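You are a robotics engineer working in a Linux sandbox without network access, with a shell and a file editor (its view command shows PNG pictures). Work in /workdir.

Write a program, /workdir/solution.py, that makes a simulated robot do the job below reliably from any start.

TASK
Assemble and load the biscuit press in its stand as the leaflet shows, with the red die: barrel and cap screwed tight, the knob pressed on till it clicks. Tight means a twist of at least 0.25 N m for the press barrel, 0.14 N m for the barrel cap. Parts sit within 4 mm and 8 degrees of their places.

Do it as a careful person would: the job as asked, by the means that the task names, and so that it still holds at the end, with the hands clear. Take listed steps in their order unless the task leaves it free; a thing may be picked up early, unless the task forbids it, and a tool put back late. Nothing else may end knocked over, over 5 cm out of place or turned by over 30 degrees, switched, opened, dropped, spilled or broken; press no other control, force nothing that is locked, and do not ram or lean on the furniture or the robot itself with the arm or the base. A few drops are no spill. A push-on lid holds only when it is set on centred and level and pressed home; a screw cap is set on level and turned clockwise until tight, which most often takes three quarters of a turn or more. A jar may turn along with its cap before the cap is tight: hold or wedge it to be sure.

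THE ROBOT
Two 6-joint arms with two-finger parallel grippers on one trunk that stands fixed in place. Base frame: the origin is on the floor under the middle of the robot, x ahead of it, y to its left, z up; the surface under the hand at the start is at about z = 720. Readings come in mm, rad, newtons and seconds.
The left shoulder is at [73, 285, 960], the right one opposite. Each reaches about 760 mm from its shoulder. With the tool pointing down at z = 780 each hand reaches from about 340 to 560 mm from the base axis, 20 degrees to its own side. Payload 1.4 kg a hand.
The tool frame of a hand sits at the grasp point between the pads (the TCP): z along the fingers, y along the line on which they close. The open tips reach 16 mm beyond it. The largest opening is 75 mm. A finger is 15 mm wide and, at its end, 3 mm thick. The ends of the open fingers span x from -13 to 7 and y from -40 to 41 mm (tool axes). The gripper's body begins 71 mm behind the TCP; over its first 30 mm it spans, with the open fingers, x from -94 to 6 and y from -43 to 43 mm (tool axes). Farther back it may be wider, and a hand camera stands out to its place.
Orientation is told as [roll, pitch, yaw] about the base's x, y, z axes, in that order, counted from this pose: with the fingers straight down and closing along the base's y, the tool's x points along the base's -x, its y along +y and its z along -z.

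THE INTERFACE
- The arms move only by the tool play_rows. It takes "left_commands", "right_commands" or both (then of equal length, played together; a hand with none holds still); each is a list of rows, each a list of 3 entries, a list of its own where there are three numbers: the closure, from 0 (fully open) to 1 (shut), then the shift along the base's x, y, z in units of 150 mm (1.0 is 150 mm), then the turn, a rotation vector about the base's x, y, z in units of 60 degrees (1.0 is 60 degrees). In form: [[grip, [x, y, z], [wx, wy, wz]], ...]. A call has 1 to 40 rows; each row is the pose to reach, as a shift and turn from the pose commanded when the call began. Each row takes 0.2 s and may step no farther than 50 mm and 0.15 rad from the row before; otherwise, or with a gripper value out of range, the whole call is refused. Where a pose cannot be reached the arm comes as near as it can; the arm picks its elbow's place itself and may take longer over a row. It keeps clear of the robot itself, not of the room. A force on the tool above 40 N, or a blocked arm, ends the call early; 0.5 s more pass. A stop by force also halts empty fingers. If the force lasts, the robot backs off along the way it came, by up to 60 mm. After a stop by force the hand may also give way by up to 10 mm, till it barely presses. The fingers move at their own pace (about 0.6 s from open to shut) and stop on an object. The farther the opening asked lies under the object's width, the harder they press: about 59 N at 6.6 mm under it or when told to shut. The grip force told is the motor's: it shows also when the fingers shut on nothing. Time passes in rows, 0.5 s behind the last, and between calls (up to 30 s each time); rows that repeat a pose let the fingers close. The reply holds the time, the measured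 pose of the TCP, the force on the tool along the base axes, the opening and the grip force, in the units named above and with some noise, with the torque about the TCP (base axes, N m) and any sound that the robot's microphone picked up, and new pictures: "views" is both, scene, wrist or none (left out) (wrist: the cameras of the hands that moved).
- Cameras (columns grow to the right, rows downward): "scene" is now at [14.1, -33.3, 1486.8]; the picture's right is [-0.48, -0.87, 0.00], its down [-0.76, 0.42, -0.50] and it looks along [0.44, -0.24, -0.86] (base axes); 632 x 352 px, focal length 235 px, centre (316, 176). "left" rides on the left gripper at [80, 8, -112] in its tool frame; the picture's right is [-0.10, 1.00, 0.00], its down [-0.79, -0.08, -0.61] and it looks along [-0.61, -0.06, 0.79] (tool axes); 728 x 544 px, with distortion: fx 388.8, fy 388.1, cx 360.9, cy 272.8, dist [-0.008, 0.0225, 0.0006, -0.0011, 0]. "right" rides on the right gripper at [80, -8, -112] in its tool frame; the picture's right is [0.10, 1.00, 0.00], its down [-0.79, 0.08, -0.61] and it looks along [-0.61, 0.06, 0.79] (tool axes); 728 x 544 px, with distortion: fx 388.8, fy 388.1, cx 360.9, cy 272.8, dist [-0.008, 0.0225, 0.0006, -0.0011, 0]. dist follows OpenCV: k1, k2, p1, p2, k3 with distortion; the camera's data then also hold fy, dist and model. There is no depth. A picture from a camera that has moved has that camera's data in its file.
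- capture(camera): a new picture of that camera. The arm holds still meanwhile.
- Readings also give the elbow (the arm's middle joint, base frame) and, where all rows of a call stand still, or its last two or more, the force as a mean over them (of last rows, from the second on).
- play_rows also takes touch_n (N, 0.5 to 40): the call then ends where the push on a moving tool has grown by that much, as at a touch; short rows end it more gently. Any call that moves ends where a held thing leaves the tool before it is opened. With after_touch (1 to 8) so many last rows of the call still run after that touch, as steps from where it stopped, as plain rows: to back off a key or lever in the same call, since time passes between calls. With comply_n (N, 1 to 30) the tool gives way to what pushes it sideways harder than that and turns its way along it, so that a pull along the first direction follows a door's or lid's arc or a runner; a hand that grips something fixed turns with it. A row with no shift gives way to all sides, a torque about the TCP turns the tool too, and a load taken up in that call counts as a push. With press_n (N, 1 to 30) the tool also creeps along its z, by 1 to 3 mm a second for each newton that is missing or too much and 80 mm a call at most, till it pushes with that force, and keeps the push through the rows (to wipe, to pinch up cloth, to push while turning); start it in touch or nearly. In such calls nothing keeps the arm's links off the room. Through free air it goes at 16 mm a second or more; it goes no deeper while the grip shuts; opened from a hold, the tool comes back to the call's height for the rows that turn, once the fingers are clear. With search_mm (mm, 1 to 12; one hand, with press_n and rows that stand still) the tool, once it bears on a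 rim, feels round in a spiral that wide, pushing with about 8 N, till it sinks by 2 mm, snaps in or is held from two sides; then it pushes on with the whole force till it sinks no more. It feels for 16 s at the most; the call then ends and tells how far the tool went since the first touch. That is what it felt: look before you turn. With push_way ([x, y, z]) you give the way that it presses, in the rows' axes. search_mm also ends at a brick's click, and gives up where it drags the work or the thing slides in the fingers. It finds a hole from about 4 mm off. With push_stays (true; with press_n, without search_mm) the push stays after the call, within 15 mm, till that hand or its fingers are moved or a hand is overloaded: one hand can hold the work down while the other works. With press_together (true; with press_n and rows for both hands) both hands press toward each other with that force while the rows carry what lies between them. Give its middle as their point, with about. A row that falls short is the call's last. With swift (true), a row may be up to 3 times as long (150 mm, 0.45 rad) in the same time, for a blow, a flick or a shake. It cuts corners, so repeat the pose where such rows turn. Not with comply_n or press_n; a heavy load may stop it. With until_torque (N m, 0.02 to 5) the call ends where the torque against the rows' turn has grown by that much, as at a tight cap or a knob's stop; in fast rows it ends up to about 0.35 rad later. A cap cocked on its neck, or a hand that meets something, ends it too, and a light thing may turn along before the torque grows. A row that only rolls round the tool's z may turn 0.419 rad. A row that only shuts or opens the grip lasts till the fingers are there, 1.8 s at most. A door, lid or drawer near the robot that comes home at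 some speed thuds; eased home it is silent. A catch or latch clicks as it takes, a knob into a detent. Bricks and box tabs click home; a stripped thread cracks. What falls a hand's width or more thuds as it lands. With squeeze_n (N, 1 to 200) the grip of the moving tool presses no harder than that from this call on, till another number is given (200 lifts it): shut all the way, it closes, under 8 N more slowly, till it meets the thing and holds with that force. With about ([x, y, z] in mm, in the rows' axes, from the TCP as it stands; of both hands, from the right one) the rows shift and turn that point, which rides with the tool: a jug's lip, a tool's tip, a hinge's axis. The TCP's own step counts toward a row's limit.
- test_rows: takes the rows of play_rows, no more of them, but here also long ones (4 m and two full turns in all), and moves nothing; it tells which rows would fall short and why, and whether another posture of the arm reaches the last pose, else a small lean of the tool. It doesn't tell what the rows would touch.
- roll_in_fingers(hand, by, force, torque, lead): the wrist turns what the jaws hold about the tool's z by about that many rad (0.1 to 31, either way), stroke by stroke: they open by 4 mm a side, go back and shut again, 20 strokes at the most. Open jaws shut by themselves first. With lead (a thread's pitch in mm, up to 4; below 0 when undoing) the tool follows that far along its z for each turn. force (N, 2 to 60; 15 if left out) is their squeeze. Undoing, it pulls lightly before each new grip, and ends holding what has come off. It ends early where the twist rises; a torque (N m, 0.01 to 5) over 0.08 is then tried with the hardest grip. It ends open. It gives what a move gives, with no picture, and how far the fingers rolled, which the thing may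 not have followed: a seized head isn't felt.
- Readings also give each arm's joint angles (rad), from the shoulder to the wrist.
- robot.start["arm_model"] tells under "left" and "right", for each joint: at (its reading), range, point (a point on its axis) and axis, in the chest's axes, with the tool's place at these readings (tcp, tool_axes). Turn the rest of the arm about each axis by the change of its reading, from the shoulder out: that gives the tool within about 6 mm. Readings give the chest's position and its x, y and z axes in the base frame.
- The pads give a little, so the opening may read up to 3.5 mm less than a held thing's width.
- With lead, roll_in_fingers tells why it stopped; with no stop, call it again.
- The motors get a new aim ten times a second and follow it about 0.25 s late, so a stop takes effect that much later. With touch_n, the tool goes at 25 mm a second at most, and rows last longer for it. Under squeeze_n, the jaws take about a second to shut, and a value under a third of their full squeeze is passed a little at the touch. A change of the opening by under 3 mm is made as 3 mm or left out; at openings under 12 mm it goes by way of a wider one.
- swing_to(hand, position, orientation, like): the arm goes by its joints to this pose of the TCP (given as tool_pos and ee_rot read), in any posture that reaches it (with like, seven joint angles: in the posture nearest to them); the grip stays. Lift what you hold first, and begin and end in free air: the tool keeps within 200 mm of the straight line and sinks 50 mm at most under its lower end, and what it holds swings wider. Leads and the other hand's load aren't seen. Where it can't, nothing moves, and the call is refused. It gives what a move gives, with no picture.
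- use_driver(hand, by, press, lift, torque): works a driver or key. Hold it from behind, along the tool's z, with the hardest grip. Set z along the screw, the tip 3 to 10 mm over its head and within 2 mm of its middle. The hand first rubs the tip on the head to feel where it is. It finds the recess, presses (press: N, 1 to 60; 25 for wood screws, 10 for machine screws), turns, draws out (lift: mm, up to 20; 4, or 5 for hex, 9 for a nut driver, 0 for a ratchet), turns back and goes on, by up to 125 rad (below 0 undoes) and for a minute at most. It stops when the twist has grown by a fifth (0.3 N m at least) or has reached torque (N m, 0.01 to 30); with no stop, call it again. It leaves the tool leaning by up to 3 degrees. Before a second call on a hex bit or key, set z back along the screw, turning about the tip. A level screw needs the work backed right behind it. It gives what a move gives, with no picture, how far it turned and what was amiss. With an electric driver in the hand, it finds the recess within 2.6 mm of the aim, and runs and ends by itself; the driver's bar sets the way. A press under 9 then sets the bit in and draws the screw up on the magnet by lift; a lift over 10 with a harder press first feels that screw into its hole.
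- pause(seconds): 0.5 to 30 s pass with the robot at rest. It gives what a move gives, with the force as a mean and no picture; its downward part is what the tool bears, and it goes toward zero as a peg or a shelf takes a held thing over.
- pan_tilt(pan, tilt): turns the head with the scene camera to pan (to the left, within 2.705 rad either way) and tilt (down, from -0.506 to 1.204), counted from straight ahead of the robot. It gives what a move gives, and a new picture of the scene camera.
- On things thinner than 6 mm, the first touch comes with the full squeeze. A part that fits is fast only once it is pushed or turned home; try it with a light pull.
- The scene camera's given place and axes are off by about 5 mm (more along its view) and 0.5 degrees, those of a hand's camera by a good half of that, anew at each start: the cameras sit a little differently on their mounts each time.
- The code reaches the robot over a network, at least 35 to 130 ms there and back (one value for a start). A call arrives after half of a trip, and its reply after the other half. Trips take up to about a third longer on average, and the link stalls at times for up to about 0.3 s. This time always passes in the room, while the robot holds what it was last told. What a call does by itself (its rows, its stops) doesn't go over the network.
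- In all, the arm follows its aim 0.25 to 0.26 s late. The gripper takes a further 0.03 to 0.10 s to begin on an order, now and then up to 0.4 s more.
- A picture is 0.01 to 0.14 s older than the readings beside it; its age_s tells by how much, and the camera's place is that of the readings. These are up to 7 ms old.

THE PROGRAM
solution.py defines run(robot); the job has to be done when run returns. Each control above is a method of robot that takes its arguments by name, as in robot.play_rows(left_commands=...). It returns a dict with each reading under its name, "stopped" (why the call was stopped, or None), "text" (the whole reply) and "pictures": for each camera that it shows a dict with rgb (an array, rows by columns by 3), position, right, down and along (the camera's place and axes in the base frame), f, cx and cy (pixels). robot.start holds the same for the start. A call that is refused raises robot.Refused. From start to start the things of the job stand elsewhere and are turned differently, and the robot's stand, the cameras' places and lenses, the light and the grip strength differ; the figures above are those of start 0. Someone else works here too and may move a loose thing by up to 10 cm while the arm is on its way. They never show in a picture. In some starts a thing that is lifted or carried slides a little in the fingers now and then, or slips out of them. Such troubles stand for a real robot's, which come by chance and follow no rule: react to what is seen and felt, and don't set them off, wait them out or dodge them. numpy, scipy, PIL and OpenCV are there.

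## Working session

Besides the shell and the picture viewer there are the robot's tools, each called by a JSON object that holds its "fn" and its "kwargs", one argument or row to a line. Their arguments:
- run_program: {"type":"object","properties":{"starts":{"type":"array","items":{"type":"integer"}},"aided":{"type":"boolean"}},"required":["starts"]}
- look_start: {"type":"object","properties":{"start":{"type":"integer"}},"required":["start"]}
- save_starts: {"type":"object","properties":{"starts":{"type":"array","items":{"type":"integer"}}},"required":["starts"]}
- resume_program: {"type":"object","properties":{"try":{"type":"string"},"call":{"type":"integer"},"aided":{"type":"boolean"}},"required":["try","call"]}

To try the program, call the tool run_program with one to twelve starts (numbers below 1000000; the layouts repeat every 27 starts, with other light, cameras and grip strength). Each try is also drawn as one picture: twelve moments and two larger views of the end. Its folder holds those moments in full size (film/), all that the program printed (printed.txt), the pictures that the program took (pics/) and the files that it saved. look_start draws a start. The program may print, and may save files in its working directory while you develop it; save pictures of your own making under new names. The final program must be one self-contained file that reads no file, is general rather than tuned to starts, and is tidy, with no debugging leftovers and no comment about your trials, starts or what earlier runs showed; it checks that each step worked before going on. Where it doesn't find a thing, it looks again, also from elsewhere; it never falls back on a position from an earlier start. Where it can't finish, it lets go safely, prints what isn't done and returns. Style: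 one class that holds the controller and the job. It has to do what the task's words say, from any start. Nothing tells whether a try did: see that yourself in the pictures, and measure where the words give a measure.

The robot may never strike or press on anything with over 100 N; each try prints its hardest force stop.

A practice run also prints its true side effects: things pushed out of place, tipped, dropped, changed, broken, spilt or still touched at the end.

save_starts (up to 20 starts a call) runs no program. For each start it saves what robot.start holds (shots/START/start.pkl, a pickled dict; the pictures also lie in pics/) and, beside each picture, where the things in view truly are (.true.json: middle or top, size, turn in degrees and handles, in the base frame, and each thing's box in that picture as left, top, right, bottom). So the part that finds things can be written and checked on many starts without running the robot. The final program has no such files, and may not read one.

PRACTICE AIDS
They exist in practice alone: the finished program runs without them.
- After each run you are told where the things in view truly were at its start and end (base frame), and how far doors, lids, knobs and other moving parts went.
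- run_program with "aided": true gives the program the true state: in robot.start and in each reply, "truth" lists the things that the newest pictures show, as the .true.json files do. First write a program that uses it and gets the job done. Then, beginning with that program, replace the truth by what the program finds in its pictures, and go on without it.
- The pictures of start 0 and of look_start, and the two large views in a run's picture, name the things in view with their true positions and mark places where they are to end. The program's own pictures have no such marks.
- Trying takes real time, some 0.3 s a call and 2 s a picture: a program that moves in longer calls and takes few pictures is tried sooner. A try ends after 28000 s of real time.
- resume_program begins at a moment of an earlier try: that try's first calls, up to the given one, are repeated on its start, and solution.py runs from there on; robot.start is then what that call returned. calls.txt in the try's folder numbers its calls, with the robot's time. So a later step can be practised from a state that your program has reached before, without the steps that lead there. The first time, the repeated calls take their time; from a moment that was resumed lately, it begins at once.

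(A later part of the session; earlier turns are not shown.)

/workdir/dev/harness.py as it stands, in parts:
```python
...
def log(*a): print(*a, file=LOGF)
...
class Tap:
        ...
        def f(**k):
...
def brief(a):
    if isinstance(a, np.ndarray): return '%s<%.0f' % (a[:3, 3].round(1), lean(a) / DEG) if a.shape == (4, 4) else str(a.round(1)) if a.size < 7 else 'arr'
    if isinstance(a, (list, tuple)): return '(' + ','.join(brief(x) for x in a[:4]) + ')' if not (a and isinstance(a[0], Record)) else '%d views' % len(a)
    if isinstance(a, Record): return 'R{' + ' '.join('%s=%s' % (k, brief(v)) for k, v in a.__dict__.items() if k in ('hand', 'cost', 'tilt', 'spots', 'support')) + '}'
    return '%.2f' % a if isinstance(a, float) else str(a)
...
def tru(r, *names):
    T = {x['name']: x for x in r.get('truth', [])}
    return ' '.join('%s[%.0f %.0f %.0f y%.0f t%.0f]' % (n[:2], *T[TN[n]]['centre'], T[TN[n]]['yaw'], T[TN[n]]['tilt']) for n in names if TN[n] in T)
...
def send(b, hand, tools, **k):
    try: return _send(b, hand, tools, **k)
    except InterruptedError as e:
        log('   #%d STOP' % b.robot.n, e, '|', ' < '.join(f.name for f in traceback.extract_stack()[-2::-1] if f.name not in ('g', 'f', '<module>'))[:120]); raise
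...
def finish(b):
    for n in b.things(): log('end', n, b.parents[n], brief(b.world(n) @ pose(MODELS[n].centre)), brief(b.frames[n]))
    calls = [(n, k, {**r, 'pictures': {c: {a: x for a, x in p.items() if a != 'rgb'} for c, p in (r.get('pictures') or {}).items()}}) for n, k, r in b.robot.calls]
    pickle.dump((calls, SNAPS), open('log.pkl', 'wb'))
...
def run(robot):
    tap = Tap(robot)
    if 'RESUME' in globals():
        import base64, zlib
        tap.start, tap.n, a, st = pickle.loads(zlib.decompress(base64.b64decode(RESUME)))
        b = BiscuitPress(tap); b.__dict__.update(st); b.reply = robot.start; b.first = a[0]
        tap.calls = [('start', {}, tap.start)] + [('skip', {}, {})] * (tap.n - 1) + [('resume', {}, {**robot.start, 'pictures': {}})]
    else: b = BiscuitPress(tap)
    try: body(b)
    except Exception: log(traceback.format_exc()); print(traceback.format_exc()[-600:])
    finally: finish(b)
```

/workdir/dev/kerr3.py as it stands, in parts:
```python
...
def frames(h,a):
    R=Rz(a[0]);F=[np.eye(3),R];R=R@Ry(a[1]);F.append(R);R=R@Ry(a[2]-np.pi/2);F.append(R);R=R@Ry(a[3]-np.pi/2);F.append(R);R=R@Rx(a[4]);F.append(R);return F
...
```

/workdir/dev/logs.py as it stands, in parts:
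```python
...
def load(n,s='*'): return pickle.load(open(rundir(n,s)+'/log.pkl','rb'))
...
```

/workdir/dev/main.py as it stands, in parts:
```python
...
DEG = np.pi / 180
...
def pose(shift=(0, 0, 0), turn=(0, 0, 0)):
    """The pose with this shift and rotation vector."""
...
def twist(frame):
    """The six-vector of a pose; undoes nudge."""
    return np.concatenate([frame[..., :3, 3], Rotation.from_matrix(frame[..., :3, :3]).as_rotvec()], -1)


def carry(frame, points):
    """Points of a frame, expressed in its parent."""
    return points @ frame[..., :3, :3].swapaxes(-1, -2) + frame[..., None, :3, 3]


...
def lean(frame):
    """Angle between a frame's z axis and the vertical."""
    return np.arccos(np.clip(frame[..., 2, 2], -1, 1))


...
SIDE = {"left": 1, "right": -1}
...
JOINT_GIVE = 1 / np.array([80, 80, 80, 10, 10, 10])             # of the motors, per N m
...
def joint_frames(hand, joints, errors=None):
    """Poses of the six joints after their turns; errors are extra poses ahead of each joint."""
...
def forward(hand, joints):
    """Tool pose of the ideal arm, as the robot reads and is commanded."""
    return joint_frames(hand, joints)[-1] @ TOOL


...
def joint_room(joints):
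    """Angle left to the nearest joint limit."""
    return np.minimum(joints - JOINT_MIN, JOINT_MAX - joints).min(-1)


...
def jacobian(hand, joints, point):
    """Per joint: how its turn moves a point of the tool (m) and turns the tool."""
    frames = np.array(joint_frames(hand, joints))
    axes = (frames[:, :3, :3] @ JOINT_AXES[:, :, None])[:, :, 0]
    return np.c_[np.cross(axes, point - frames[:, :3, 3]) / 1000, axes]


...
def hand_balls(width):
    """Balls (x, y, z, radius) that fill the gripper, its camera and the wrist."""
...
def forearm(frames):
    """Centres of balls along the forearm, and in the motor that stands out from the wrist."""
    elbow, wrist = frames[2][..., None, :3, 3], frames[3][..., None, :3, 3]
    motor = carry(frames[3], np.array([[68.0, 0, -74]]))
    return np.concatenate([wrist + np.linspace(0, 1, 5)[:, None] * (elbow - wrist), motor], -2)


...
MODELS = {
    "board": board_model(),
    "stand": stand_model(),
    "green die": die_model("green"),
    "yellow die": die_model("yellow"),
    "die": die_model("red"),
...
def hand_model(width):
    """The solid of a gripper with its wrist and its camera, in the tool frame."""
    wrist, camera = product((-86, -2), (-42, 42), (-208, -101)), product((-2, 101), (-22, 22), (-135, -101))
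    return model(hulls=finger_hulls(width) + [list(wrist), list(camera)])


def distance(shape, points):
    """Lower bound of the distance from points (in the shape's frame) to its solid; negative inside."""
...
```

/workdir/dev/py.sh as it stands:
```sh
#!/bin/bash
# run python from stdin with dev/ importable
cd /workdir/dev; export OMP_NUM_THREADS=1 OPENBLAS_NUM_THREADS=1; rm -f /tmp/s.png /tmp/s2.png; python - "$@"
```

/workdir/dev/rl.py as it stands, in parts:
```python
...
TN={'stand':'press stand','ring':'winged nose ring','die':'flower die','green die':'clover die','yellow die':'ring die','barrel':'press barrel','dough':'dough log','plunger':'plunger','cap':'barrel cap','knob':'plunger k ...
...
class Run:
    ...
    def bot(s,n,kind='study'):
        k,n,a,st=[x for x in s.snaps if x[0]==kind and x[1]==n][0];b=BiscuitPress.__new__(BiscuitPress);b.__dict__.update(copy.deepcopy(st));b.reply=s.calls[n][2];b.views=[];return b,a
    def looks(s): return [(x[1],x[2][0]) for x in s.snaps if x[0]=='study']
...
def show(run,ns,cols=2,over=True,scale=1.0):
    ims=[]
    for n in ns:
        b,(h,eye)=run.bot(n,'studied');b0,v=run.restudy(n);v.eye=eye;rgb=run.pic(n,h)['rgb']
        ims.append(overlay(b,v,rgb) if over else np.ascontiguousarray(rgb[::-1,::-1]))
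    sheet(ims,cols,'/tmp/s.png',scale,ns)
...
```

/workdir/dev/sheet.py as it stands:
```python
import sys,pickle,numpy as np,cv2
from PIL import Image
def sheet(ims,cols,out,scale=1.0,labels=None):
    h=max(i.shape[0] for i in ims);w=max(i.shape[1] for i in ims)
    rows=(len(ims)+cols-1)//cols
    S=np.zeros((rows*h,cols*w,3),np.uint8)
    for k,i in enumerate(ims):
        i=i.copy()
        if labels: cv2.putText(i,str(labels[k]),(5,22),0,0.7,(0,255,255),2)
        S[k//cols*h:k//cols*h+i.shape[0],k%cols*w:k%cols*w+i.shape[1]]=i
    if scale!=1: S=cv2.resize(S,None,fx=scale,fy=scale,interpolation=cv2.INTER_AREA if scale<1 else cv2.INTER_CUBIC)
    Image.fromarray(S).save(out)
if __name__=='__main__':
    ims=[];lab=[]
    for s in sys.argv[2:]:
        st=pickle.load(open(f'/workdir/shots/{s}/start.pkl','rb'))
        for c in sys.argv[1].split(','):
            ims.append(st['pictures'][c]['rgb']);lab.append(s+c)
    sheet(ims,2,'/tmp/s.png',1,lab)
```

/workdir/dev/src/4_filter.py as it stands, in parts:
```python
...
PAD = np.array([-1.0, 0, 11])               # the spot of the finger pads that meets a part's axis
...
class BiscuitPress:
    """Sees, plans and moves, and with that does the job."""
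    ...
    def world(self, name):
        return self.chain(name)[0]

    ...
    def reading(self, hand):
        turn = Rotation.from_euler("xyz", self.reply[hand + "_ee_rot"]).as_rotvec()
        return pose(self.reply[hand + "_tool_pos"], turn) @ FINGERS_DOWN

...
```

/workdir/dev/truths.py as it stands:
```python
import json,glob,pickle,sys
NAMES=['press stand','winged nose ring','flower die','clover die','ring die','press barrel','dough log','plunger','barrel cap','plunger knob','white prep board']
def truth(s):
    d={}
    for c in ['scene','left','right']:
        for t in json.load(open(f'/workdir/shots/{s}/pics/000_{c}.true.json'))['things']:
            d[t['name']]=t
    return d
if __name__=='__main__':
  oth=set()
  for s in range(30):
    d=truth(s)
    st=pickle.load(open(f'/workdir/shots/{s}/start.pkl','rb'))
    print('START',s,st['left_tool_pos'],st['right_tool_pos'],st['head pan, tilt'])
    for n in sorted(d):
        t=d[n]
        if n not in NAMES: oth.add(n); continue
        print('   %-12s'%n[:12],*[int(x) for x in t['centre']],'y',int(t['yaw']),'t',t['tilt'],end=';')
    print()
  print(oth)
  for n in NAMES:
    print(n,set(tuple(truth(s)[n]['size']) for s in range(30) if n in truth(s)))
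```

```bash
cd /workdir/dev; ./py.sh <<'E'
from rl import *
np.set_printoptions(precision=1,suppress=True,linewidth=220)
r=Run(25,5)
def T(n,name):
    for x in r.calls[n][2].get('truth',[]):
        if x['name']==TN[name]: return x
for n,h in r.looks():
    if 34<=n<=180:
        b,_=r.bot(n,'studied')
        if b.parents['ring'] not in SIDE or not T(n,'stand'): continue
        est=(b.world('ring')@pose(MODELS['ring'].centre))[:3,3]-(b.world('stand')@pose(MODELS['stand'].centre))[:3,3]
        a,s=T(n,'ring'),T(n,'stand')
        print(n,h,'est',est,'true',np.array(a['centre'])-s['centre'],'lean %.1f'%(lean(b.world('ring'))/DEG),a['tilt'],'in hand',b.frames['ring'][:3,3],twist(b.frames['ring']@inv(r.bot(34,'studied')[0].frames['ring']))[3:]/DEG, 'stand lean %.2f'%(lean(b.world('stand'))/DEG))
show(r,[40,47],2)
E
```

```text
34 right est [-187.2  132.6   19.9] true [-184.  136.   20.] lean 18.0 19 in hand [14.1  0.6 26.2] [ 0. -0. -0.] stand lean 0.51
37 right est [-3.5  3.3 58.8] true [-4.  4. 58.] lean 1.4 2 in hand [14.2  0.4 25.4] [-0.3  0.3 -0.3] stand lean 0.45
40 right est [ 1.8 -2.  29.3] true [ 0.  0. 30.] lean 2.7 1 in hand [14.4  0.1 27.2] [-0.5  2.6 -0.7] stand lean 0.43
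47 right est [ 0.7 -1.7 28.9] true [-1.  1. 30.] lean 0.5 2 in hand [14.2  0.1 27.6] [-0.5  2.7 -0.6] stand lean 0.43
54 right est [ 0.4  1.6 30.8] true [-1.  4. 32.] lean 0.6 2 in hand [14.4 -0.1 27.3] [-0.6  2.9 -0.9] stand lean 0.42
61 right est [ 0.9 -0.2 29.3] true [-1.  2. 30.] lean 0.8 2 in hand [14.5 -0.2 27.1] [-0.3  2.7 -1.5] stand lean 0.41
67 right est [ 0.3 -1.6 27.2] true [-2.  1. 28.] lean 0.7 2 in hand [14.4  0.1 27.5] [-1.1  2.7 -0.5] stand lean 0.42
74 right est [-1.1  1.1 32.9] true [-2.  3. 33.] lean 2.0 2 in hand [13.9 -0.1 25.9] [-1.   0.8 -1.2] stand lean 0.41
80 right est [ 0.9 -0.7 28.1] true [ 0.  1. 28.] lean 0.2 0 in hand [13.9 -0.1 25.9] [-1.1  0.8 -1.3] stand lean 0.42
86 right est [ 1.4 -0.6 31.7] true [ 0.  1. 31.] lean 0.2 0 in hand [13.8 -0.1 25.9] [-1.1  0.7 -1.3] stand lean 0.40
90 right est [-1.9  1.7 29.9] true [-2.  3. 29.] lean 0.6 1 in hand [14.  -0.2 25.7] [-1.2  0.5 -1.7] stand lean 0.40
96 right est [ 2.3 -1.7 29.2] true [ 1.  0. 29.] lean 0.3 1 in hand [13.9 -0.1 25.8] [-1.1  0.5 -1.4] stand lean 0.39
103 right est [-1.8 -2.6 27.6] true [-3. -1. 27.] lean 1.0 1 in hand [14.  -0.1 25.6] [-1.2  0.4 -1.6] stand lean 0.39
110 right est [-1.7 -1.1 26.7] true [-2.  0. 26.] lean 0.9 1 in hand [14.  -0.2 25.6] [-1.2  0.5 -1.9] stand lean 0.39
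117 right est [-1.  -0.9 28.6] true [-2.  1. 30.] lean 3.3 1 in hand [14.8 -0.2 26.5] [-0.9  3.3 -1.7] stand lean 0.38
124 right est [ 0.7  0.4 30.7] true [-1.  3. 32.] lean 0.5 2 in hand [14.7 -0.3 26.7] [-0.7  3.3 -1.9] stand lean 0.38
131 right est [-0.3 -2.6 28.1] true [-1.  0. 29.] lean 1.1 1 in hand [14.6 -0.1 26.9] [-0.9  4.1 -1.2] stand lean 0.37
136 right est [ 1.4 -2.  29.3] true [-1.  1. 30.] lean 0.2 2 in hand [14.6 -0.  27. ] [-0.9  4.1 -0.9] stand lean 0.36
140 right est [-125.9   50.    18.9] true [-123.   52.   20.] lean 1.2 1 in hand [14.5 -0.4 27.2] [-0.1  3.6 -1.9] stand lean 0.24
158 left est [-124.    51.3   24.8] true [-122.   53.   23.] lean 0.7 1 in hand [ 2.9 -0.1 29. ] [ 71.4  -6.6 148.4] stand lean 0.23
160 left est [-1.5 -2.1 56.2] true [-2. -2. 56.] lean 0.3 0 in hand [ 3.3 -0.  28.5] [ 72.   -6.8 147.5] stand lean 0.24
163 left est [-0.2  1.9 30.9] true [ 0.  2. 30.] lean 0.4 0 in hand [ 3.4 -0.  28.5] [ 71.8  -6.6 147.5] stand lean 0.24
169 left est [ 0.1 -1.3 31.7] true [ 0. -1. 31.] lean 0.3 1 in hand [ 3.4  0.  28.5] [ 71.8  -6.7 147.3] stand lean 0.24
173 left est [-0.9 -0.6 30.7] true [-1.  0. 30.] lean 0.4 0 in hand [ 3.4  0.  28.5] [ 71.8  -6.6 147.3] stand lean 0.24
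```

View /tmp/s.png

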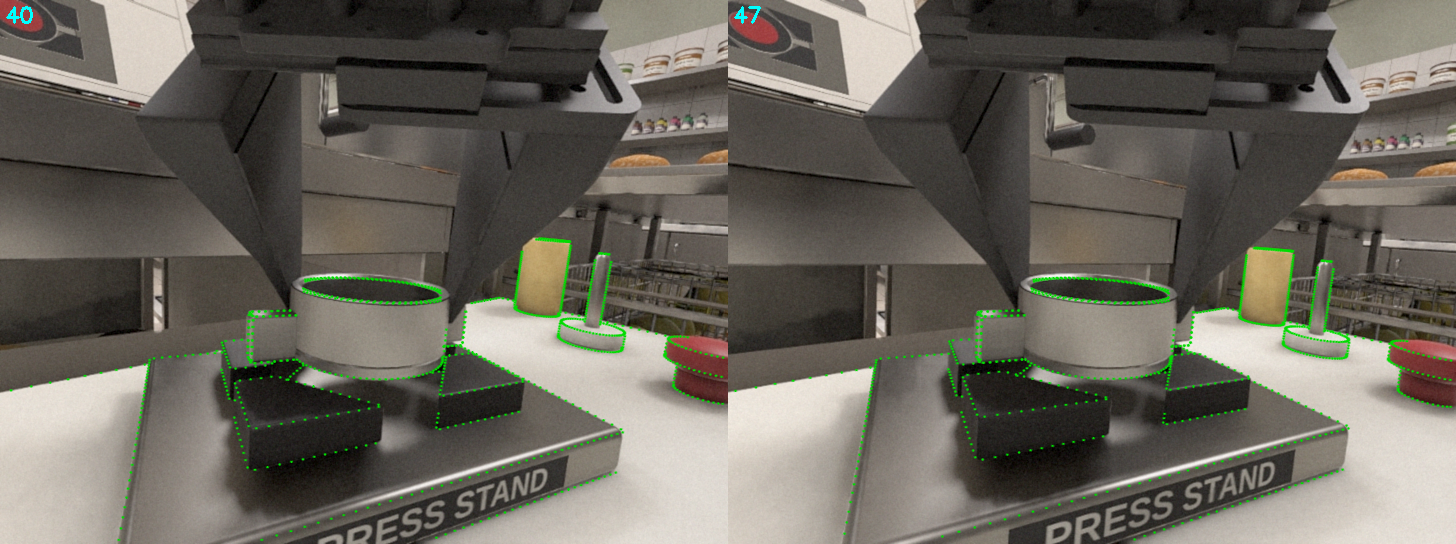

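```bash
cd /workdir/runs/025_start18; ls pics | grep png | tail -22 | tr '\n' ' '; grep -c "look " out.txt; grep -n "look " out.txt | tail -14 | cut -c1-60; ls film; cat printed.txt | head -20
```

```text
810_right.png 818_right.png 821_right.png 823_right.png 826_left.png 828_left.png 830_left.png 833_right.png 835_right.png 837_right.png 840_left.png 842_left.png 844_left.png 847_right.png 849_right.png 851_right.png 855_left.png 857_left.png 859_left.png 862_right.png 864_right.png 866_right.png 165
372:   #774 look right !board:0.31/13 !green:0.27/1
373:   #776 look right !board:0.11/0
375:   #779 look left !board:0.05/0
376:   #781 look left !board:0.15/0
377:   #783 look left !board:0.17/1
378:   #786 look right !board:0.18/11
379:   #788 look right !board:0.08/0
380:   #790 look right !board:0.16/3
382:   #793 look left !board:0.20/6
383:   #795 look left !board:0.05/0
384:   #797 look left board:0.40/4
385:   #800 look right !board:0.24/6
386:   #802 look right !board:0.20/5
387:   #804 look right !board:0.07/0
00_0s.png
01_45s.png
02_119s.png
03_190s.png
04_298s.png
05_411s.png
06_635s.png
07_828s.png
08_1033s.png
09_1273s.png
10_1495s.png
11_1776s.png
Not fitted: knob (the stand was not found).

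  File "solution.py", line 1136, in clearance
    solids = [(MODELS[name], self.world(name), FLOOR_BONUS if name == "board" else self.slack)
                             ~~~~~~~~~~^^^^^^
  File "solution.py", line 849, in world
    return self.chain(name)[0]
           ~~~~~~~~~~^^^^^^
  File "solution.py", line 844, in chain
    base, links = self.chain(self.parents[name]) if self.parents[name] else (pose(), [])
                  ~~~~~~~~~~^^^^^^^^^^^^^^^^^^^^
  File "solution.py", line 845, in chain
    frame = base @ self.frames[name]
                   ~~~~~~~~~~~^^^^^^
KeyError: 'stand'

Traceback (most recent call last):
```

```bash
cd /workdir/runs/025_start18; ls pics | grep png | awk -F_ '$1>700 && $1<775' | tr '\n' ' '; sed -n 345,368p out.txt | cut -c1-200; cd /workdir/dev; ./py.sh <<'E'
from rl import *
fs=sorted(glob.glob('/workdir/runs/025_start18/pics/*.png'),key=lambda f:int(f.split('/')[-1].split('_')[0]))
fs=[f for f in fs if 715<int(f.split('/')[-1].split('_')[0])<765][:4]
print(fs)
sheet([np.ascontiguousarray(np.array(Image.open(f).convert('RGB'))[::-1,::-1]) for f in fs],2,'/tmp/s.png',0.8,[f.split('/')[-1] for f in fs])
E
```

```text
701_right.png 704_right.png 717_right.png 719_right.png 721_right.png 723_right.png 728_right.png 731_left.png 735_left.png 738_left.png 747_left.png 760_left.png 762_left.png 767_left.png 771_left.png       #731 bear 11.5 0.00 F [1.2, -0.2, 10.6] M [0.0, 0.08, -0.03] off [-0.3  0.2 -0.7] [0.1 0.1 0. ] z 918.0 dyaw 0.04  st[478 -75 744 y-120 t0] kn[479 -75 907 y103 t0] pl[478 -75 870 y-67 t0]
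      #732 bear 14.0 0.00 F [1.5, 1.4, 12.4] M [0.01, 0.12, -0.01] off [-0.7 -0.3 -0.8] [-0.1  0.1  0.1] z 917.3 dyaw 0.07  st[478 -75 744 y-120 t0] kn[479 -75 907 y103 t0] pl[478 -75 870 y-67 t0]
      #733 bear 16.5 0.00 F [0.1, -0.3, 14.9] M [-0.02, 0.11, 0.0] off [-0.6 -0.3 -1. ] [ 0.1  0.2 -0. ] z 916.3 dyaw -0.02  st[478 -75 744 y-120 t0] kn[479 -75 907 y103 t0] pl[478 -75 869 y-67 t0]
      #734 bear 19.0 0.00 F [1.4, -0.5, 17.8] M [0.03, 0.16, -0.02] off [-0.6  0.1 -0.8] [-0.1  0.2  0.1] z 915.5 dyaw 0.11  st[478 -75 744 y-120 t0] kn[479 -75 907 y103 t0] pl[478 -75 869 y-67 t0]
      #735 bear 21.5 0.00 F [0.4, 0.9, 18.6] M [0.02, 0.04, 0.0] off [-0.7 -0.3 -0.9] [-0. -0. -0.] z 914.6 dyaw -0.01  st[478 -75 744 y-120 t0] kn[479 -75 907 y103 t0] pl[478 -75 869 y-67 t0]
      #736 bear 24.0 0.00 F [3.5, 1.9, 22.1] M [0.03, 0.09, 0.09] off [-1.4 -0.  -1.8] [-0.2  0.4 -0. ] z 912.8 dyaw -0.01  st[478 -75 744 y-120 t0] kn[479 -75 907 y103 t1] pl[478 -75 869 y-67 t1]
      #737 bear 26.5 0.00 F [2.7, -1.2, 25.0] M [0.07, 0.07, 0.02] off [-0.2 -0.1 -1.2] [0.  0.2 0.1] z 911.6 dyaw 0.07  st[478 -75 744 y-120 t0] kn[479 -75 907 y103 t1] pl[478 -75 869 y-67 t1]
   #738 STOP right hand out of reach, approached as far as the arm can | bear < bear < click_on < send_home < insert < advance < advance < persist < run < body < run < _run_code < _run_module_a
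#738 t1636 click_on right -> False 55.8s
#743 t1648 set_down right knob
   #744 right 24 {} F [0.0, 0.8, -0.8] M [0.0, 0.08, 0.02] w 34.3 54.8 | stops so far: 1, the hardest at 54 N stopped in row 22 (right hand): the force on the tool passed its limit at 54 N (the readin
   #744 STOP stopped in row 22 (right hand): the force on the tool passed its limit at 54 N (the readings are from after the stop); the commanded pose is now the measured one | follow < travel < set_d
#744 t1653 recover stopped in row 22 (right hand): the force on the tool passed its limit at 54 N (the readings are from after the stop); the commanded pose is now the measured one
#746 t1657 advance knob
#746 t1657 insert right knob
#746 t1657 set_down right knob
   #749 look right !stand:0.14/2 board:0.48/9 !yellow:0.15/0 !knob:0.21/2 !ring:0.14/0
   #757 look right !stand:0.09/1 !board:0.11/0 !green:0.25/1 !yellow:0.25/5 !knob:0.04/11 !barrel:0.09/0 !ring:0.03/0
#757 t1677 advance knob
#757 t1677 locate stand
   #760 look right !board:0.05/1 !yellow:0.21/1 !knob:0.04/4
   #762 look right !board:0.26/13 !green:0.06/0 !yellow:0.27/0 !knob:0.12/17
#762 t1687 find stand 2 views 0.55 -> False 1.7s
   #765 look left !board:0.03/0 !green:0.07/0
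['/workdir/runs/025_start18/pics/717_right.png', '/workdir/runs/025_start18/pics/719_right.png', '/workdir/runs/025_start18/pics/721_right.png', '/workdir/runs/025_start18/pics/723_right.png']
```

View /tmp/s.png

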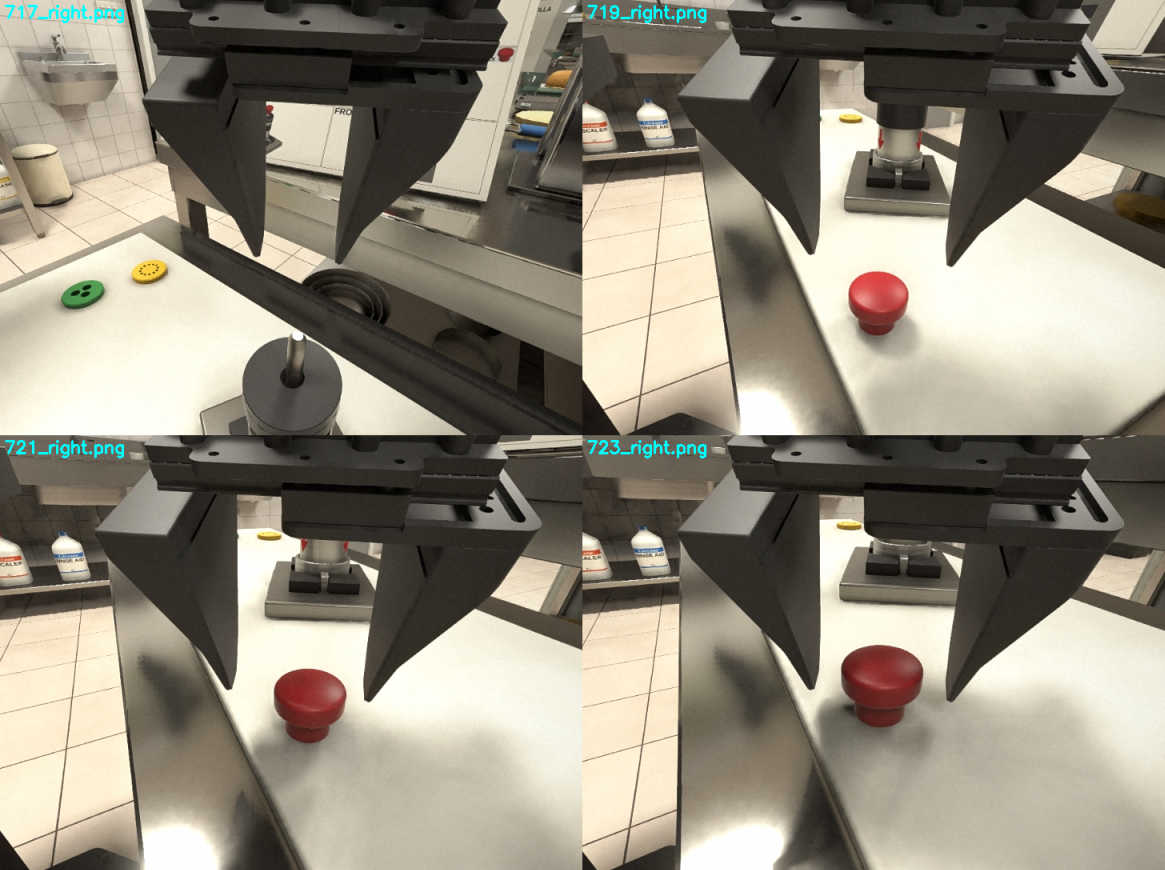

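```bash
cd /workdir/dev; ./py.sh <<'E'
from rl import *
fs=sorted(glob.glob('/workdir/runs/025_start18/pics/*.png'),key=lambda f:int(f.split('/')[-1].split('_')[0]))
fs=[f for f in fs if not f.split('/')[-1].startswith('000')]
import re
looks=[int(m) for m in re.findall(r'#(\d+) look',open('/workdir/runs/025_start18/out.txt').read())]
fs=[f for f in fs if 'scene' not in f]
print(len(fs),len(looks))
d=dict(zip(looks,fs))
ns=[721,749,757,760]
sheet([np.ascontiguousarray(np.array(Image.open(d[n]).convert('RGB'))[::-1,::-1]) for n in ns],2,'/tmp/s.png',0.8,ns)
E
```

```text
165 165
```

View /tmp/s.png

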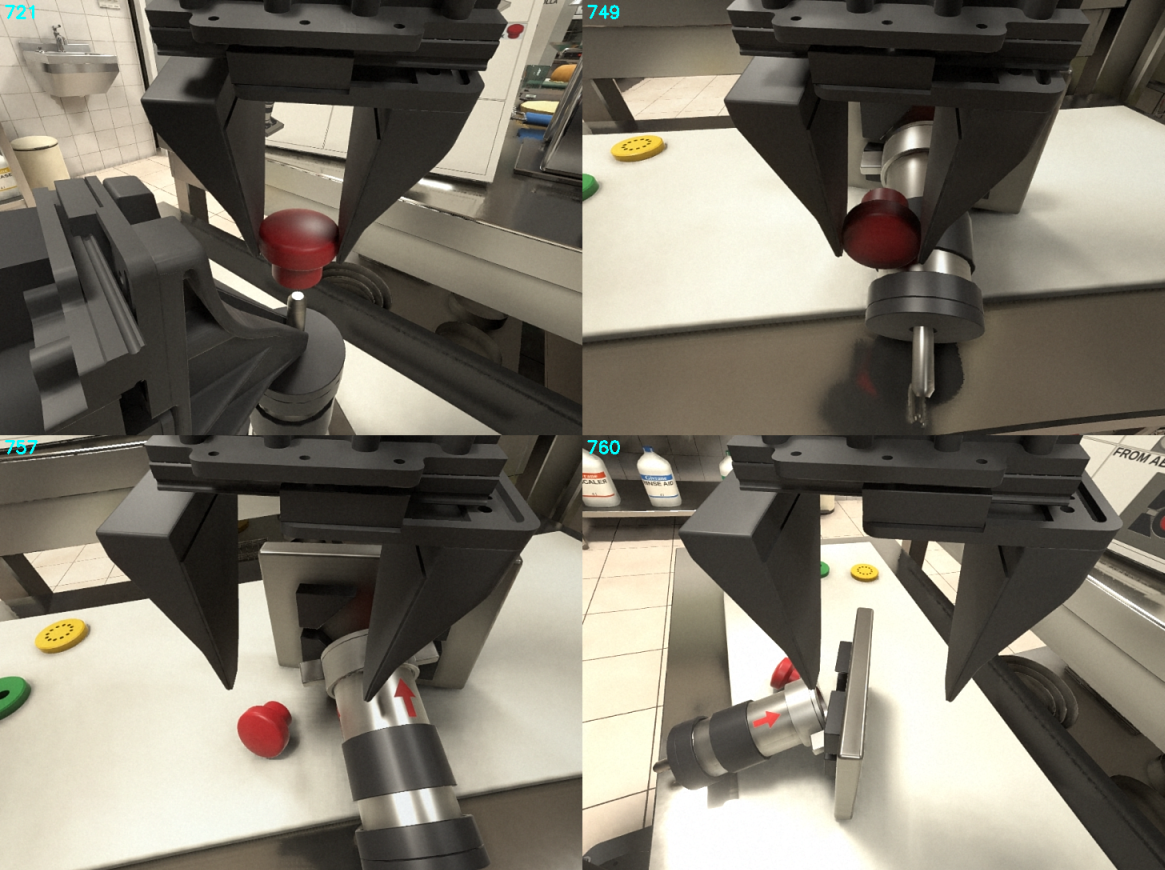

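```bash
cd /workdir/dev; ./py.sh <<'E'
from rl import *
k=0
for d in sorted(glob.glob('/workdir/runs/0[12]*_start*')):
    try: calls,_=pickle.load(open(d+'/log.pkl','rb'))
    except Exception as e: continue
    for n,c in enumerate(calls):
        if len(c)>2 and isinstance(c[2],dict):
            for key in c[2]:
                if 'out of reach' in key and k<6: print(d,n,key,c[2][key],'|',c[2]['stopped']); k+=1
E
cat build.py; ls x_*; cat x_$(ls -t x_* | head -1 | cut -c3-)
```

```text
/workdir/runs/010_start3 43 right hand out of reach, approached as far as the arm can row 1 (row 1: the arm can't take that pose from this posture; short by 0.0 mm and 0.052 rad) | None
/workdir/runs/012_start5 26 left hand out of reach, approached as far as the arm can row 25 (row 25: the arm would meet the robot's body; short by 3.0 mm and 0.035 rad) | None
/workdir/runs/012_start5 28 left hand out of reach, approached as far as the arm can row 4 (row 4: the arm would meet the robot's body; short by 3.0 mm and 0.017 rad) | None
/workdir/runs/012_start5 32 left hand out of reach, approached as far as the arm can row 2 (row 2: the arm would meet the robot's body; short by 3.0 mm and 0.017 rad) | None
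/workdir/runs/012_start5 33 left hand out of reach, approached as far as the arm can row 2 (row 2: the arm would meet the robot's body; short by 6.0 mm and 0.035 rad) | None
/workdir/runs/012_start5 45 left hand out of reach, approached as far as the arm can row 2 (row 2: the arm would meet the robot's body; short by 4.0 mm and 0.035 rad) | None
import glob,sys,os,pickle,base64,zlib
src=''.join(open(f).read() for f in sorted(glob.glob('/workdir/dev/src/[0-9]*.py')))
open('/workdir/dev/main.py','w').write(src)
args=[a for a in sys.argv[1:] if ':' not in a];res=[a for a in sys.argv[1:] if ':' in a]
if args:
    if args[0]!='final': src+='\n\n'+open('/workdir/dev/harness.py').read()+'\n'+''.join(open('/workdir/dev/'+a+'.py').read() for a in args if a!='dev')
    if res:  # RUN:START:CALL -> state at an 'advance' snapshot
        run,start,call=map(int,res[0].split(':'));d=glob.glob('/workdir/runs/%03d_start%d*'%(run,start))[0]
        calls,snaps=pickle.load(open(d+'/log.pkl','rb'));k,n,a,st=[x for x in snaps if x[0] in('advance','mark') and x[1]==call][-1]
        src+='\nRESUME=%r\n'%base64.b64encode(zlib.compress(pickle.dumps((calls[0][2],n,a,st))));print('resume',d,n,a)
    open('/workdir/solution.py','w').write(src)
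x_body.py
x_far.py
x_kp.py
x_lag.py
x_lim.py
x_pull.py
x_survey.py
x_two.py
def body(b):
    job(b, 'knob'); SNAPS.append(('mark', b.robot.n, ('knob',), state(b))); log('MARK', b.robot.n)
    name = 'plunger'; JOB[name].tip = 46; hand, stroke = b.plan_stroke(name); hold = stroke[len(stroke) // 2]
    BiscuitPress.watch = ('stand', 'barrel', 'plunger')
    b.park(other_hand(hand)); b.opening[hand] = 34; b.travel(hand, b.seat(name, b.height(name) + 40) @ hold); b.look(hand)
    axis = b.seat(name, b.height(name)); b.glide(hand, axis @ hold, 6); b.settle(hand, axis @ hold, PAD, 0.8, 3); b.clasp(hand, name, 40)
    z0 = b.world(hand)[2, 3]
    for f in np.arange(1, 10, 0.7):
        b.bear(hand, slide(Z, 2) @ b.world(hand), -f)
        if b.world(hand)[2, 3] > z0 + 12: break
    b.release(hand, name); b.lift(hand, 50); b.look(hand); log('after', tru(b.reply, *b.watch))
    b.park(hand)
```

```bash
cd /workdir/dev; cat > x_press.py <<'E'
def body(b):
    h='right'; r=b.robot
    log(b.reply['text'][:1500])
    def cmd(j,f):
        tq=jacobian(h,j,carry(forward(h,j),PAD[None])[0])@np.r_[-f*Z,0,0,0]
        return j+tq*JOINT_GIVE
    j=b.joints[h]; log('joints',j/DEG,'cmd',cmd(j,26.5)/DEG, 'left', b.joints['left']/DEG)
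    c=forward(h,cmd(j,26.5)); log('meas',brief(forward(h,j)),'cmd',brief(c), 'left', brief(b.reading('left')))
    b.command[h]=c; b.opening[h]=0
    for f in (28,30,33,36,40):
        t=forward(h,cmd(j,f)); row=[1.0,((t-c)[:3,3]/150).tolist(),(twist(t@inv(c))[3:]/(60*DEG)).tolist()]
        log(f,cmd(j,f)/DEG,brief(t),r.test_rows(right_commands=[row])['text'][:400])
    for f in (28,29.5,31,32.5,34,36):
        try: rep=b.send(h,forward(h,np.array([cmd(j,f)]*3)))
        except InterruptedError as e: rep=b.reply; log([(k,v) for k,v in rep.items() if 'reach' in k]); b.command[h]=forward(h,cmd(j,f))
        log(f,rep[h+'_wrist_force'],rep.get('heard'),tru(rep,'stand','knob','plunger'))
        if rep.get('heard'): break
E
sed -i "s/^    for n in b.things(): log('end', n, b.parents\[n\], brief(b.world(n) @ pose(MODELS\[n\].centre)), brief(b.frames\[n\]))/    try:\n        for n in b.things(): log('end', n, b.parents[n], brief(b.world(n) @ pose(MODELS[n].centre)), brief(b.frames[n]))\n    except Exception: pass/" harness.py
python - <<'E'
s=open('/workdir/dev/harness.py').read()
s=s.replace("    else: b = BiscuitPress(tap)\n","    else:\n        for h in SIDE: tap.start.setdefault('pictures', {}).setdefault(h, dict(position=[0, 0, 0], right=[1, 0, 0], down=[0, 1, 0], along=[0, 0, 1]))\n        b = BiscuitPress(tap)\n")
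open('/workdir/dev/harness.py','w').write(s)
E
grep -n -A6 "def camera_pose" src/3*.py; python build.py x_press
```

```text
35:def camera_pose(picture):
36-    axes = np.array([picture["right"], picture["down"], picture["along"]], float).T
37-    return pose(picture["position"], Rotation.from_matrix(axes).as_rotvec())
38-
39-
40-def project(view, points):
41-    """Pixels of points in the camera's frame."""
```

{"fn": "resume_program", "kwargs": {
  "try": "025_start18",
  "call": 737,
  "aided": true
}}

```text
start 18: the program ran to its end; ended at 1639 s after 11 calls; force stops 0; side effects: press plunger is still touched; press cap is still touched; press knob is still touched; picture: runs/026_start18/film.png
truly, at the start (base frame, mm): press stand middle [477.0, -75.0, 744.0], turned -120.0 degrees; winged nose ring middle [412.0, 346.0, 742.0], turned -166.0 degrees; flower die middle [372.0, 216.0, 734.0], turned 43.0 degrees; dough log middle [466.0, -291.0, 765.0], turned -77.0 degrees; plunger middle [539.0, -341.0, 763.0], turned -82.0 degrees; press barrel middle [483.0, 97.0, 757.0], turned 173.0 degrees; barrel cap middle [364.0, 132.0, 739.0], turned 94.0 degrees; plunger knob middle [357.0, -251.0, 744.0], turned 128.0 degrees; white prep board middle [468.0, 2.0, 725.0], turned -91.0 degrees; clover die middle [479.0, 266.0, 734.0], turned -91.0 degrees; ring die middle [559.0, 240.0, 734.0], turned -91.0 degrees
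truly, at the end (base frame, mm): press stand middle [477.0, -75.0, 744.0], turned -120.0 degrees; winged nose ring middle [478.0, -75.0, 758.0], turned -120.0 degrees; flower die middle [479.0, -74.0, 754.0], turned 38.0 degrees; dough log middle [477.0, -75.0, 794.0], turned 20.0 degrees; plunger middle [478.0, -75.0, 869.0], turned -67.0 degrees; press barrel middle [478.0, -75.0, 809.0], turned -90.0 degrees; barrel cap middle [478.0, -75.0, 857.0], turned -89.0 degrees; plunger knob middle [479.0, -75.0, 906.0], turned 103.0 degrees; white prep board middle [468.0, 2.0, 725.0], turned -91.0 degrees; clover die middle [479.0, 266.0, 734.0], turned -91.0 degrees; pasta roller crank middle [803.0, -245.0, 928.0], turned to -0.0 degrees (shut 0.0, open 360.0); biscuit press leaflet middle [839.0, 91.0, 1007.0], turned -79.0 degrees
truly, parts that move: pasta roller crank turns from 0 (shut) to 360 (open) degrees: -0 at the start, -0 to -0 on the way, -0 at the end; cooking apple basket slides from 0 (shut) to 250 (open) mm: 0 at the start, 0 to 0 on the way, 0 at the end
```

```bash
cd /workdir; grep -v "^truth\|^chest\|^head" runs/026_start18/out.txt | cut -c1-420 | tail -32
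```

```text
right_mean force: [1.3, 0.08, 24.89]
right_moment: [0.1, 0.07, -0.02]
right_gripper_width: 34.8
right_finger_force: 54.2
right_joint angles: [0.51, 0.59, 0.0, 1.321, 0.843, 1.573, -0.014]
right_elbow: [206.1, -219.0, 1178.9]
right joints allow a turn about the tool's z of: [0.873, 0.0]
joints [29.15 33.79 75.77 48.31 -0.07  0.81] cmd [29.15 42.38 81.58 56.63  0.04  0.77] left [-53.73  42.52 117.39 -64.88  38.35   2.43]
meas [468.7 -73.  914.7]<158 cmd [ 399.3 -111.3  828.1]<179 left [461.4 -75.1 883.3]<94
28 [29.15 42.87 81.9  57.1   0.05  0.76] [ 394.9 -113.7  824.3]<178 right hand would fall short: row 1 (row 1: the arm would meet the other arm; short by 6.0 mm and 0.017 rad; no clear posture reaches the last pose from here; it does with the tool turned by [-0.122, 0.227, 0.0] rad about the base axes)
30 [29.15 43.52 82.34 57.73  0.06  0.76] [ 389.  -116.9  819.5]<176 right hand would fall short: row 1 (row 1: the arm would meet the other arm; short by 15.0 mm and 0.052 rad; no clear posture reaches the last pose from here; it does with the tool turned by [-0.122, 0.227, 0.0] rad about the base axes)
33 [29.15 44.49 83.   58.67  0.07  0.76] [ 380.2 -121.9  812.6]<174 right hand would fall short: row 1 (row 1: the arm would meet the other arm; short by 27.0 mm and 0.105 rad; no clear posture reaches the last pose from here; it does with the tool turned by [-0.122, 0.227, 0.0] rad about the base axes)
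36 [29.15 45.46 83.66 59.62  0.09  0.75] [ 371.2 -126.8  806.3]<171 right hand would fall short: row 1 (row 1: the arm would meet the other arm; short by 39.0 mm and 0.14 rad; no clear posture reaches the last pose from here; it does with the tool turned by [0.07, 0.244, -0.017] rad about the base axes)
40 [29.15 46.76 84.53 60.87  0.1   0.74] [ 359.1 -133.5  798.6]<168 right hand would fall short: row 1 (row 1: the arm would meet the other arm; short by 55.0 mm and 0.209 rad; no clear posture reaches the last pose from here; it does with the tool turned by [0.07, 0.244, -0.035] rad about the base axes)
   #6 STOP right hand out of reach, approached as far as the arm can | body < run < _run_code < _run_module_as_main
[('right hand out of reach, approached as far as the arm can', 'row 1 (row 1: the arm would meet the other arm; short by 6.0 mm and 0.017 rad)')]
28 [1.3, 0.2, 24.2] None st[477 -75 744 y-120 t0] kn[479 -75 907 y103 t1] pl[478 -75 869 y-67 t1]
   #7 STOP right hand out of reach, approached as far as the arm can | body < run < _run_code < _run_module_as_main
[('right hand out of reach, approached as far as the arm can', 'row 1 (row 1: the arm would meet the other arm; short by 7.0 mm and 0.017 rad)')]
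29.5 [1.2, 0.9, 25.2] None st[477 -75 744 y-120 t0] kn[479 -75 907 y103 t1] pl[478 -75 869 y-67 t1]
   #8 STOP right hand out of reach, approached as far as the arm can | body < run < _run_code < _run_module_as_main
[('right hand out of reach, approached as far as the arm can', 'row 1 (row 1: the arm would meet the other arm; short by 6.0 mm and 0.017 rad)')]
31 [2.1, -0.3, 24.3] None st[477 -75 744 y-120 t0] kn[479 -75 906 y103 t1] pl[478 -75 869 y-67 t1]
   #9 STOP right hand out of reach, approached as far as the arm can | body < run < _run_code < _run_module_as_main
[('right hand out of reach, approached as far as the arm can', 'row 1 (row 1: the arm would meet the other arm; short by 6.0 mm and 0.017 rad)')]
32.5 [1.5, 0.7, 25.1] None st[477 -75 744 y-120 t0] kn[479 -75 906 y103 t1] pl[478 -75 869 y-67 t1]
   #10 STOP right hand out of reach, approached as far as the arm can | body < run < _run_code < _run_module_as_main
[('right hand out of reach, approached as far as the arm can', 'row 1 (row 1: the arm would meet the other arm; short by 6.0 mm and 0.017 rad)')]
34 [2.3, 0.7, 24.5] None st[477 -75 744 y-120 t0] kn[479 -75 906 y103 t1] pl[478 -75 869 y-67 t1]
   #11 STOP right hand out of reach, approached as far as the arm can | body < run < _run_code < _run_module_as_main
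[('right hand out of reach, approached as far as the arm can', 'row 1 (row 1: the arm would meet the other arm; short by 7.0 mm and 0.035 rad)')]
36 [0.8, 0.1, 24.0] None st[477 -75 744 y-120 t0] kn[479 -75 906 y103 t1] pl[478 -75 869 y-67 t1]
```

```bash
cd /workdir/dev; cat > x_press.py <<'E'
def body(b):
    h='right'; r=b.robot
    def cmd(j,f):
        tq=jacobian(h,j,carry(forward(h,j),PAD[None])[0])@np.r_[-f*Z,0,0,0]
        return j+tq*JOINT_GIVE
    j=b.joints[h]; c=forward(h,cmd(j,26.5)); out=[]
    rng=np.random.default_rng(1)
    while len(out)<500:
        jj=cmd(j+rng.normal(0,1,6)*np.array([4,3,4,14,14,40])*DEG,rng.uniform(5,38))
        if joint_room(jj)<0.05: continue
        t=forward(h,jj)
        if norm(t[:2,3]-[430,-80])>110 or t[2,3]<770: continue
        row=[1.0,((t-c)[:3,3]/150).tolist(),(twist(t@inv(c))[3:]/(60*DEG)).tolist()]
        out.append((jj,r.r.test_rows(right_commands=[row])['text'][:400]))
    pickle.dump((b.joints,out),open('tests.pkl','wb'))
E
python build.py x_press
```

```text
(no output)
```

{"fn": "resume_program", "kwargs": {
  "try": "025_start18",
  "call": 737,
  "aided": true
}}

```text
start 18: the program ran to its end; ended at 1660 s after 500 calls; force stops 0; side effects: press plunger is still touched; press cap is still touched; press knob is still touched; picture: runs/027_start18/film.png
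truly, at the start (base frame, mm): press stand middle [477.0, -75.0, 744.0], turned -120.0 degrees; winged nose ring middle [412.0, 346.0, 742.0], turned -166.0 degrees; flower die middle [372.0, 216.0, 734.0], turned 43.0 degrees; dough log middle [466.0, -291.0, 765.0], turned -77.0 degrees; plunger middle [539.0, -341.0, 763.0], turned -82.0 degrees; press barrel middle [483.0, 97.0, 757.0], turned 173.0 degrees; barrel cap middle [364.0, 132.0, 739.0], turned 94.0 degrees; plunger knob middle [357.0, -251.0, 744.0], turned 128.0 degrees; white prep board middle [468.0, 2.0, 725.0], turned -91.0 degrees; clover die middle [479.0, 266.0, 734.0], turned -91.0 degrees; ring die middle [559.0, 240.0, 734.0], turned -91.0 degrees
truly, at the end (base frame, mm): press stand middle [477.0, -75.0, 744.0], turned -120.0 degrees; winged nose ring middle [477.0, -75.0, 758.0], turned -120.0 degrees; plunger middle [478.0, -75.0, 869.0], turned -67.0 degrees; press barrel middle [477.0, -75.0, 809.0], turned -90.0 degrees; barrel cap middle [477.0, -75.0, 857.0], turned -89.0 degrees; plunger knob middle [479.0, -76.0, 906.0], turned 103.0 degrees; white prep board middle [468.0, 2.0, 725.0], turned -91.0 degrees; pasta roller crank middle [803.0, -245.0, 928.0], turned to -0.0 degrees (shut 0.0, open 360.0); biscuit press leaflet middle [839.0, 91.0, 1007.0], turned -79.0 degrees
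truly, parts that move: pasta roller crank turns from 0 (shut) to 360 (open) degrees: -0 at the start, -0 to -0 on the way, -0 at the end
```

```bash
cd /workdir/dev; ./py.sh <<'E'
from rl import *
J,out=pickle.load(open('/workdir/runs/027_start18/tests.pkl','rb'))
import collections,re
print(collections.Counter(re.sub(r'[-0-9.]+','',t)[:150] for j,t in out).most_common(8))
js=np.array([j for j,t in out]);bad=np.array(['no clear posture' in t for j,t in out]);short=np.array(['short' in t and 'other arm' in t for j,t in out])
far=forward('left',J['left']);ff=joint_frames('left',J['left']);print(far)
balls=hand_balls(34.8);tools=forward('right',js);pts=carry(tools,balls[:,:3]);loc=carry(inv(far),pts)
hm=hand_model(9)
def gap(bsel,hsel):
    m=Record(tubes=[],planes=[hm.planes[i] for i in hsel]);return (distance(m,loc[:,bsel])-balls[bsel,3]).min(1)
fa=(norm(pts[:,:,None]-forearm(ff),axis=-1).min(2)-balls[:,3]).min(1)-40
n=len(hm.planes);print(n)
for nm,bs,hs in (('all/all',balls[:,3]>0,range(n)),('body/all',balls[:,2]<-75,range(n)),('all/body',balls[:,3]>0,range(6,n)),('body/body',balls[:,2]<-75,range(6,n))):
    g=np.minimum(gap(bs,hs),fa)
    print(nm,'bad pct',np.percentile(g[bad],[0,50,90,97,100]),'ok pct',np.percentile(g[~bad],[0,3,10,50]),'free',np.percentile(g[~short],[0,3,10,50]))
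print(bad.sum(),short.sum())
E
```

```text
[('every row is in reach', 261), ('right hand would fall short: row  (row : the arm would meet the other arm; short by  mm and  rad; no clear posture reaches the last pose from here; it', 195), ('right hand would fall short: row  (row : the arm would meet the other arm; short by  mm and  rad; another posture of the arm reaches the last pose)', 35), ('right hand would fall short: row  (row : the arm would meet the other arm; short by  mm and  rad; no clear posture reaches the last pose from here)', 9)]
[[ -0.1   0.3   1.  461.4]
 [  0.    1.   -0.3 -75.1]
 [ -1.    0.   -0.1 883.3]
 [  0.    0.    0.    1. ]]
9
all/all bad pct [-59.4 -37.1 -22.6 -18.3  -7.4] ok pct [-51.6 -37.5 -32.6 -17.7] free [-39.2 -35.  -30.8 -17.6]
body/all bad pct [-59.4 -37.1 -22.1 -18.3  -7.4] ok pct [-51.6 -37.5 -32.6 -16.6] free [-39.2 -35.  -30.5 -16.4]
all/body bad pct [-59.4 -31.2 -14.6  -9.    5.1] ok pct [-51.6 -36.4 -32.6  -9.1] free [-38.9 -35.  -30.8  -8.3]
body/body bad pct [-59.4 -31.1 -14.6  -9.    5.1] ok pct [-51.6 -36.4 -32.6  -7.1] free [-38.9 -35.  -30.5  -6.6]
204 239
```

```bash
cd /workdir/dev; ./py.sh <<'E'
from rl import *
J,out=pickle.load(open('/workdir/runs/027_start18/tests.pkl','rb'))
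js=np.array([j for j,t in out]);bad=np.array(['no clear posture' in t for j,t in out]);free=np.array(['every row' in t for j,t in out])
far=forward('left',J['left']);ff=joint_frames('left',J['left'])
balls=hand_balls(34.8);tools=forward('right',js);pts=carry(tools,balls[:,:3]);loc=carry(inv(far),pts)
hm=hand_model(9)
def gap(bsel,hsel):
    m=Record(tubes=[],planes=[hm.planes[i] for i in hsel]);return (distance(m,loc[:,bsel])-balls[bsel,3]).min(1)
def rep(nm,g):
    ths=np.arange(-60,160,1.);err=[((g[bad]>t).sum()+(g[free]<=t).sum()) for t in ths]
    print(nm,'bad',np.percentile(g[bad],[50,90,97,100]),'free',np.percentile(g[free],[0,3,10,50]),'best',ths[np.argmin(err)],min(err))
fa=(norm(pts[:,:,None]-forearm(ff),axis=-1).min(2)-balls[:,3]).min(1)-40
rep('fa',fa)
groups={'fing':balls[:,2]>-75,'body':(balls[:,2]==-80),'wrist':balls[:,3]==42,'cam':(balls[:,0]>10)&(balls[:,2]<-100)}
for a,bs in groups.items():
    for c,hs in (('fing',range(6)),('body',[6]),('wrist',[7]),('cam',[8])): rep(a+'/'+c,gap(bs,hs))
for x0,z0 in ((-44,-60),(-44,-30),(0,0),(-44,0),(-44,-90),(-20,-40)):
    line=np.linspace((-44,0,-166),(x0,0,z0),12)
    rep(str((x0,z0)),norm(carry(tools,line)[:,:,None]-carry(far,line),axis=-1).min((1,2)))
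E
```

```text
fa bad [32.7 62.1 71.5 80.1] free [-21.8  -4.1   9.6  54.6] best 45.0 160
fing/fing bad [-10.6  18.4  26.5  29.9] free [-22.2 -19.4 -17.8 -12.3] best -60.0 204
fing/body bad [-9.4 18.7 25.9 29.9] free [-31.6 -30.  -25.8  -1.7] best -11.0 192
fing/wrist bad [13.2 38.1 52.4 69.2] free [-26.2 -16.2   2.4  37.7] best 22.0 140
fing/cam bad [11.1 42.2 54.8 79.7] free [-19.6   4.7  14.7  41.2] best 22.0 101
body/fing bad [-18.5   2.9   8.   21.6] free [-26.8 -24.  -22.5 -14.1] best -21.0 171
body/body bad [-19.1   4.4  12.4  25.1] free [-36.4 -34.4 -28.2  -1.2] best -15.0 148
body/wrist bad [10.8 36.3 53.  66.1] free [-28.8 -10.8   3.   37.2] best 19.0 124
body/cam bad [ 15.4  52.8  85.7 113.6] free [15.6 23.6 29.8 49.6] best 25.0 77
wrist/fing bad [-31.5   1.1  18.7  51.7] free [-39.2 -30.7 -19.4   2.2] best -17.0 71
wrist/body bad [-18.6   3.6  19.6  51.7] free [-38.9 -29.2 -16.8   5.9] best -9.0 99
wrist/wrist bad [20.5 40.5 46.8 67.2] free [-20.3   1.9  11.5  41.7] best 32.0 122
wrist/cam bad [ 29.1  68.  104.7 143.7] free [29.9 39.3 45.4 64.1] best 40.0 64
cam/fing bad [16.3 42.5 53.1 61.1] free [-21.1 -16.1  -5.9  22.5] best 22.0 202
cam/body bad [-0.1 28.4 37.7 62.5] free [-36.2 -28.5 -14.1  12.2] best -9.0 168
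cam/wrist bad [ -1.1  43.   63.4 103.5] free [-34.4 -20.8  -5.8  26.7] best -10.0 132
cam/cam bad [ 38.8  71.7 106.3 135. ] free [ 6.  29.1 42.1 69.2] best 50.0 113
(-44, -60) bad [ 37.7  64.8  81.9 115.9] free [ 8.3 22.3 37.5 65.2] best 47.0 110
(-44, -30) bad [23.  49.2 64.7 87.4] free [ 5.  10.3 19.8 44.4] best 24.0 133
(0, 0) bad [29.9 52.4 63.9 75.7] free [ 1.5  5.8 10.5 43.6] best 33.0 169
(-44, 0) bad [20.5 43.7 61.  75.8] free [ 3.3  7.9 11.8 33.6] best 17.0 168
(-44, -90) bad [ 61.4  90.5 109.5 145. ] free [37.9 50.8 64.6 93.5] best 75.0 96
(-20, -40) bad [28.7 53.4 67.9 98.4] free [ 6.5 15.5 26.1 53.3] best 34.0 133
```

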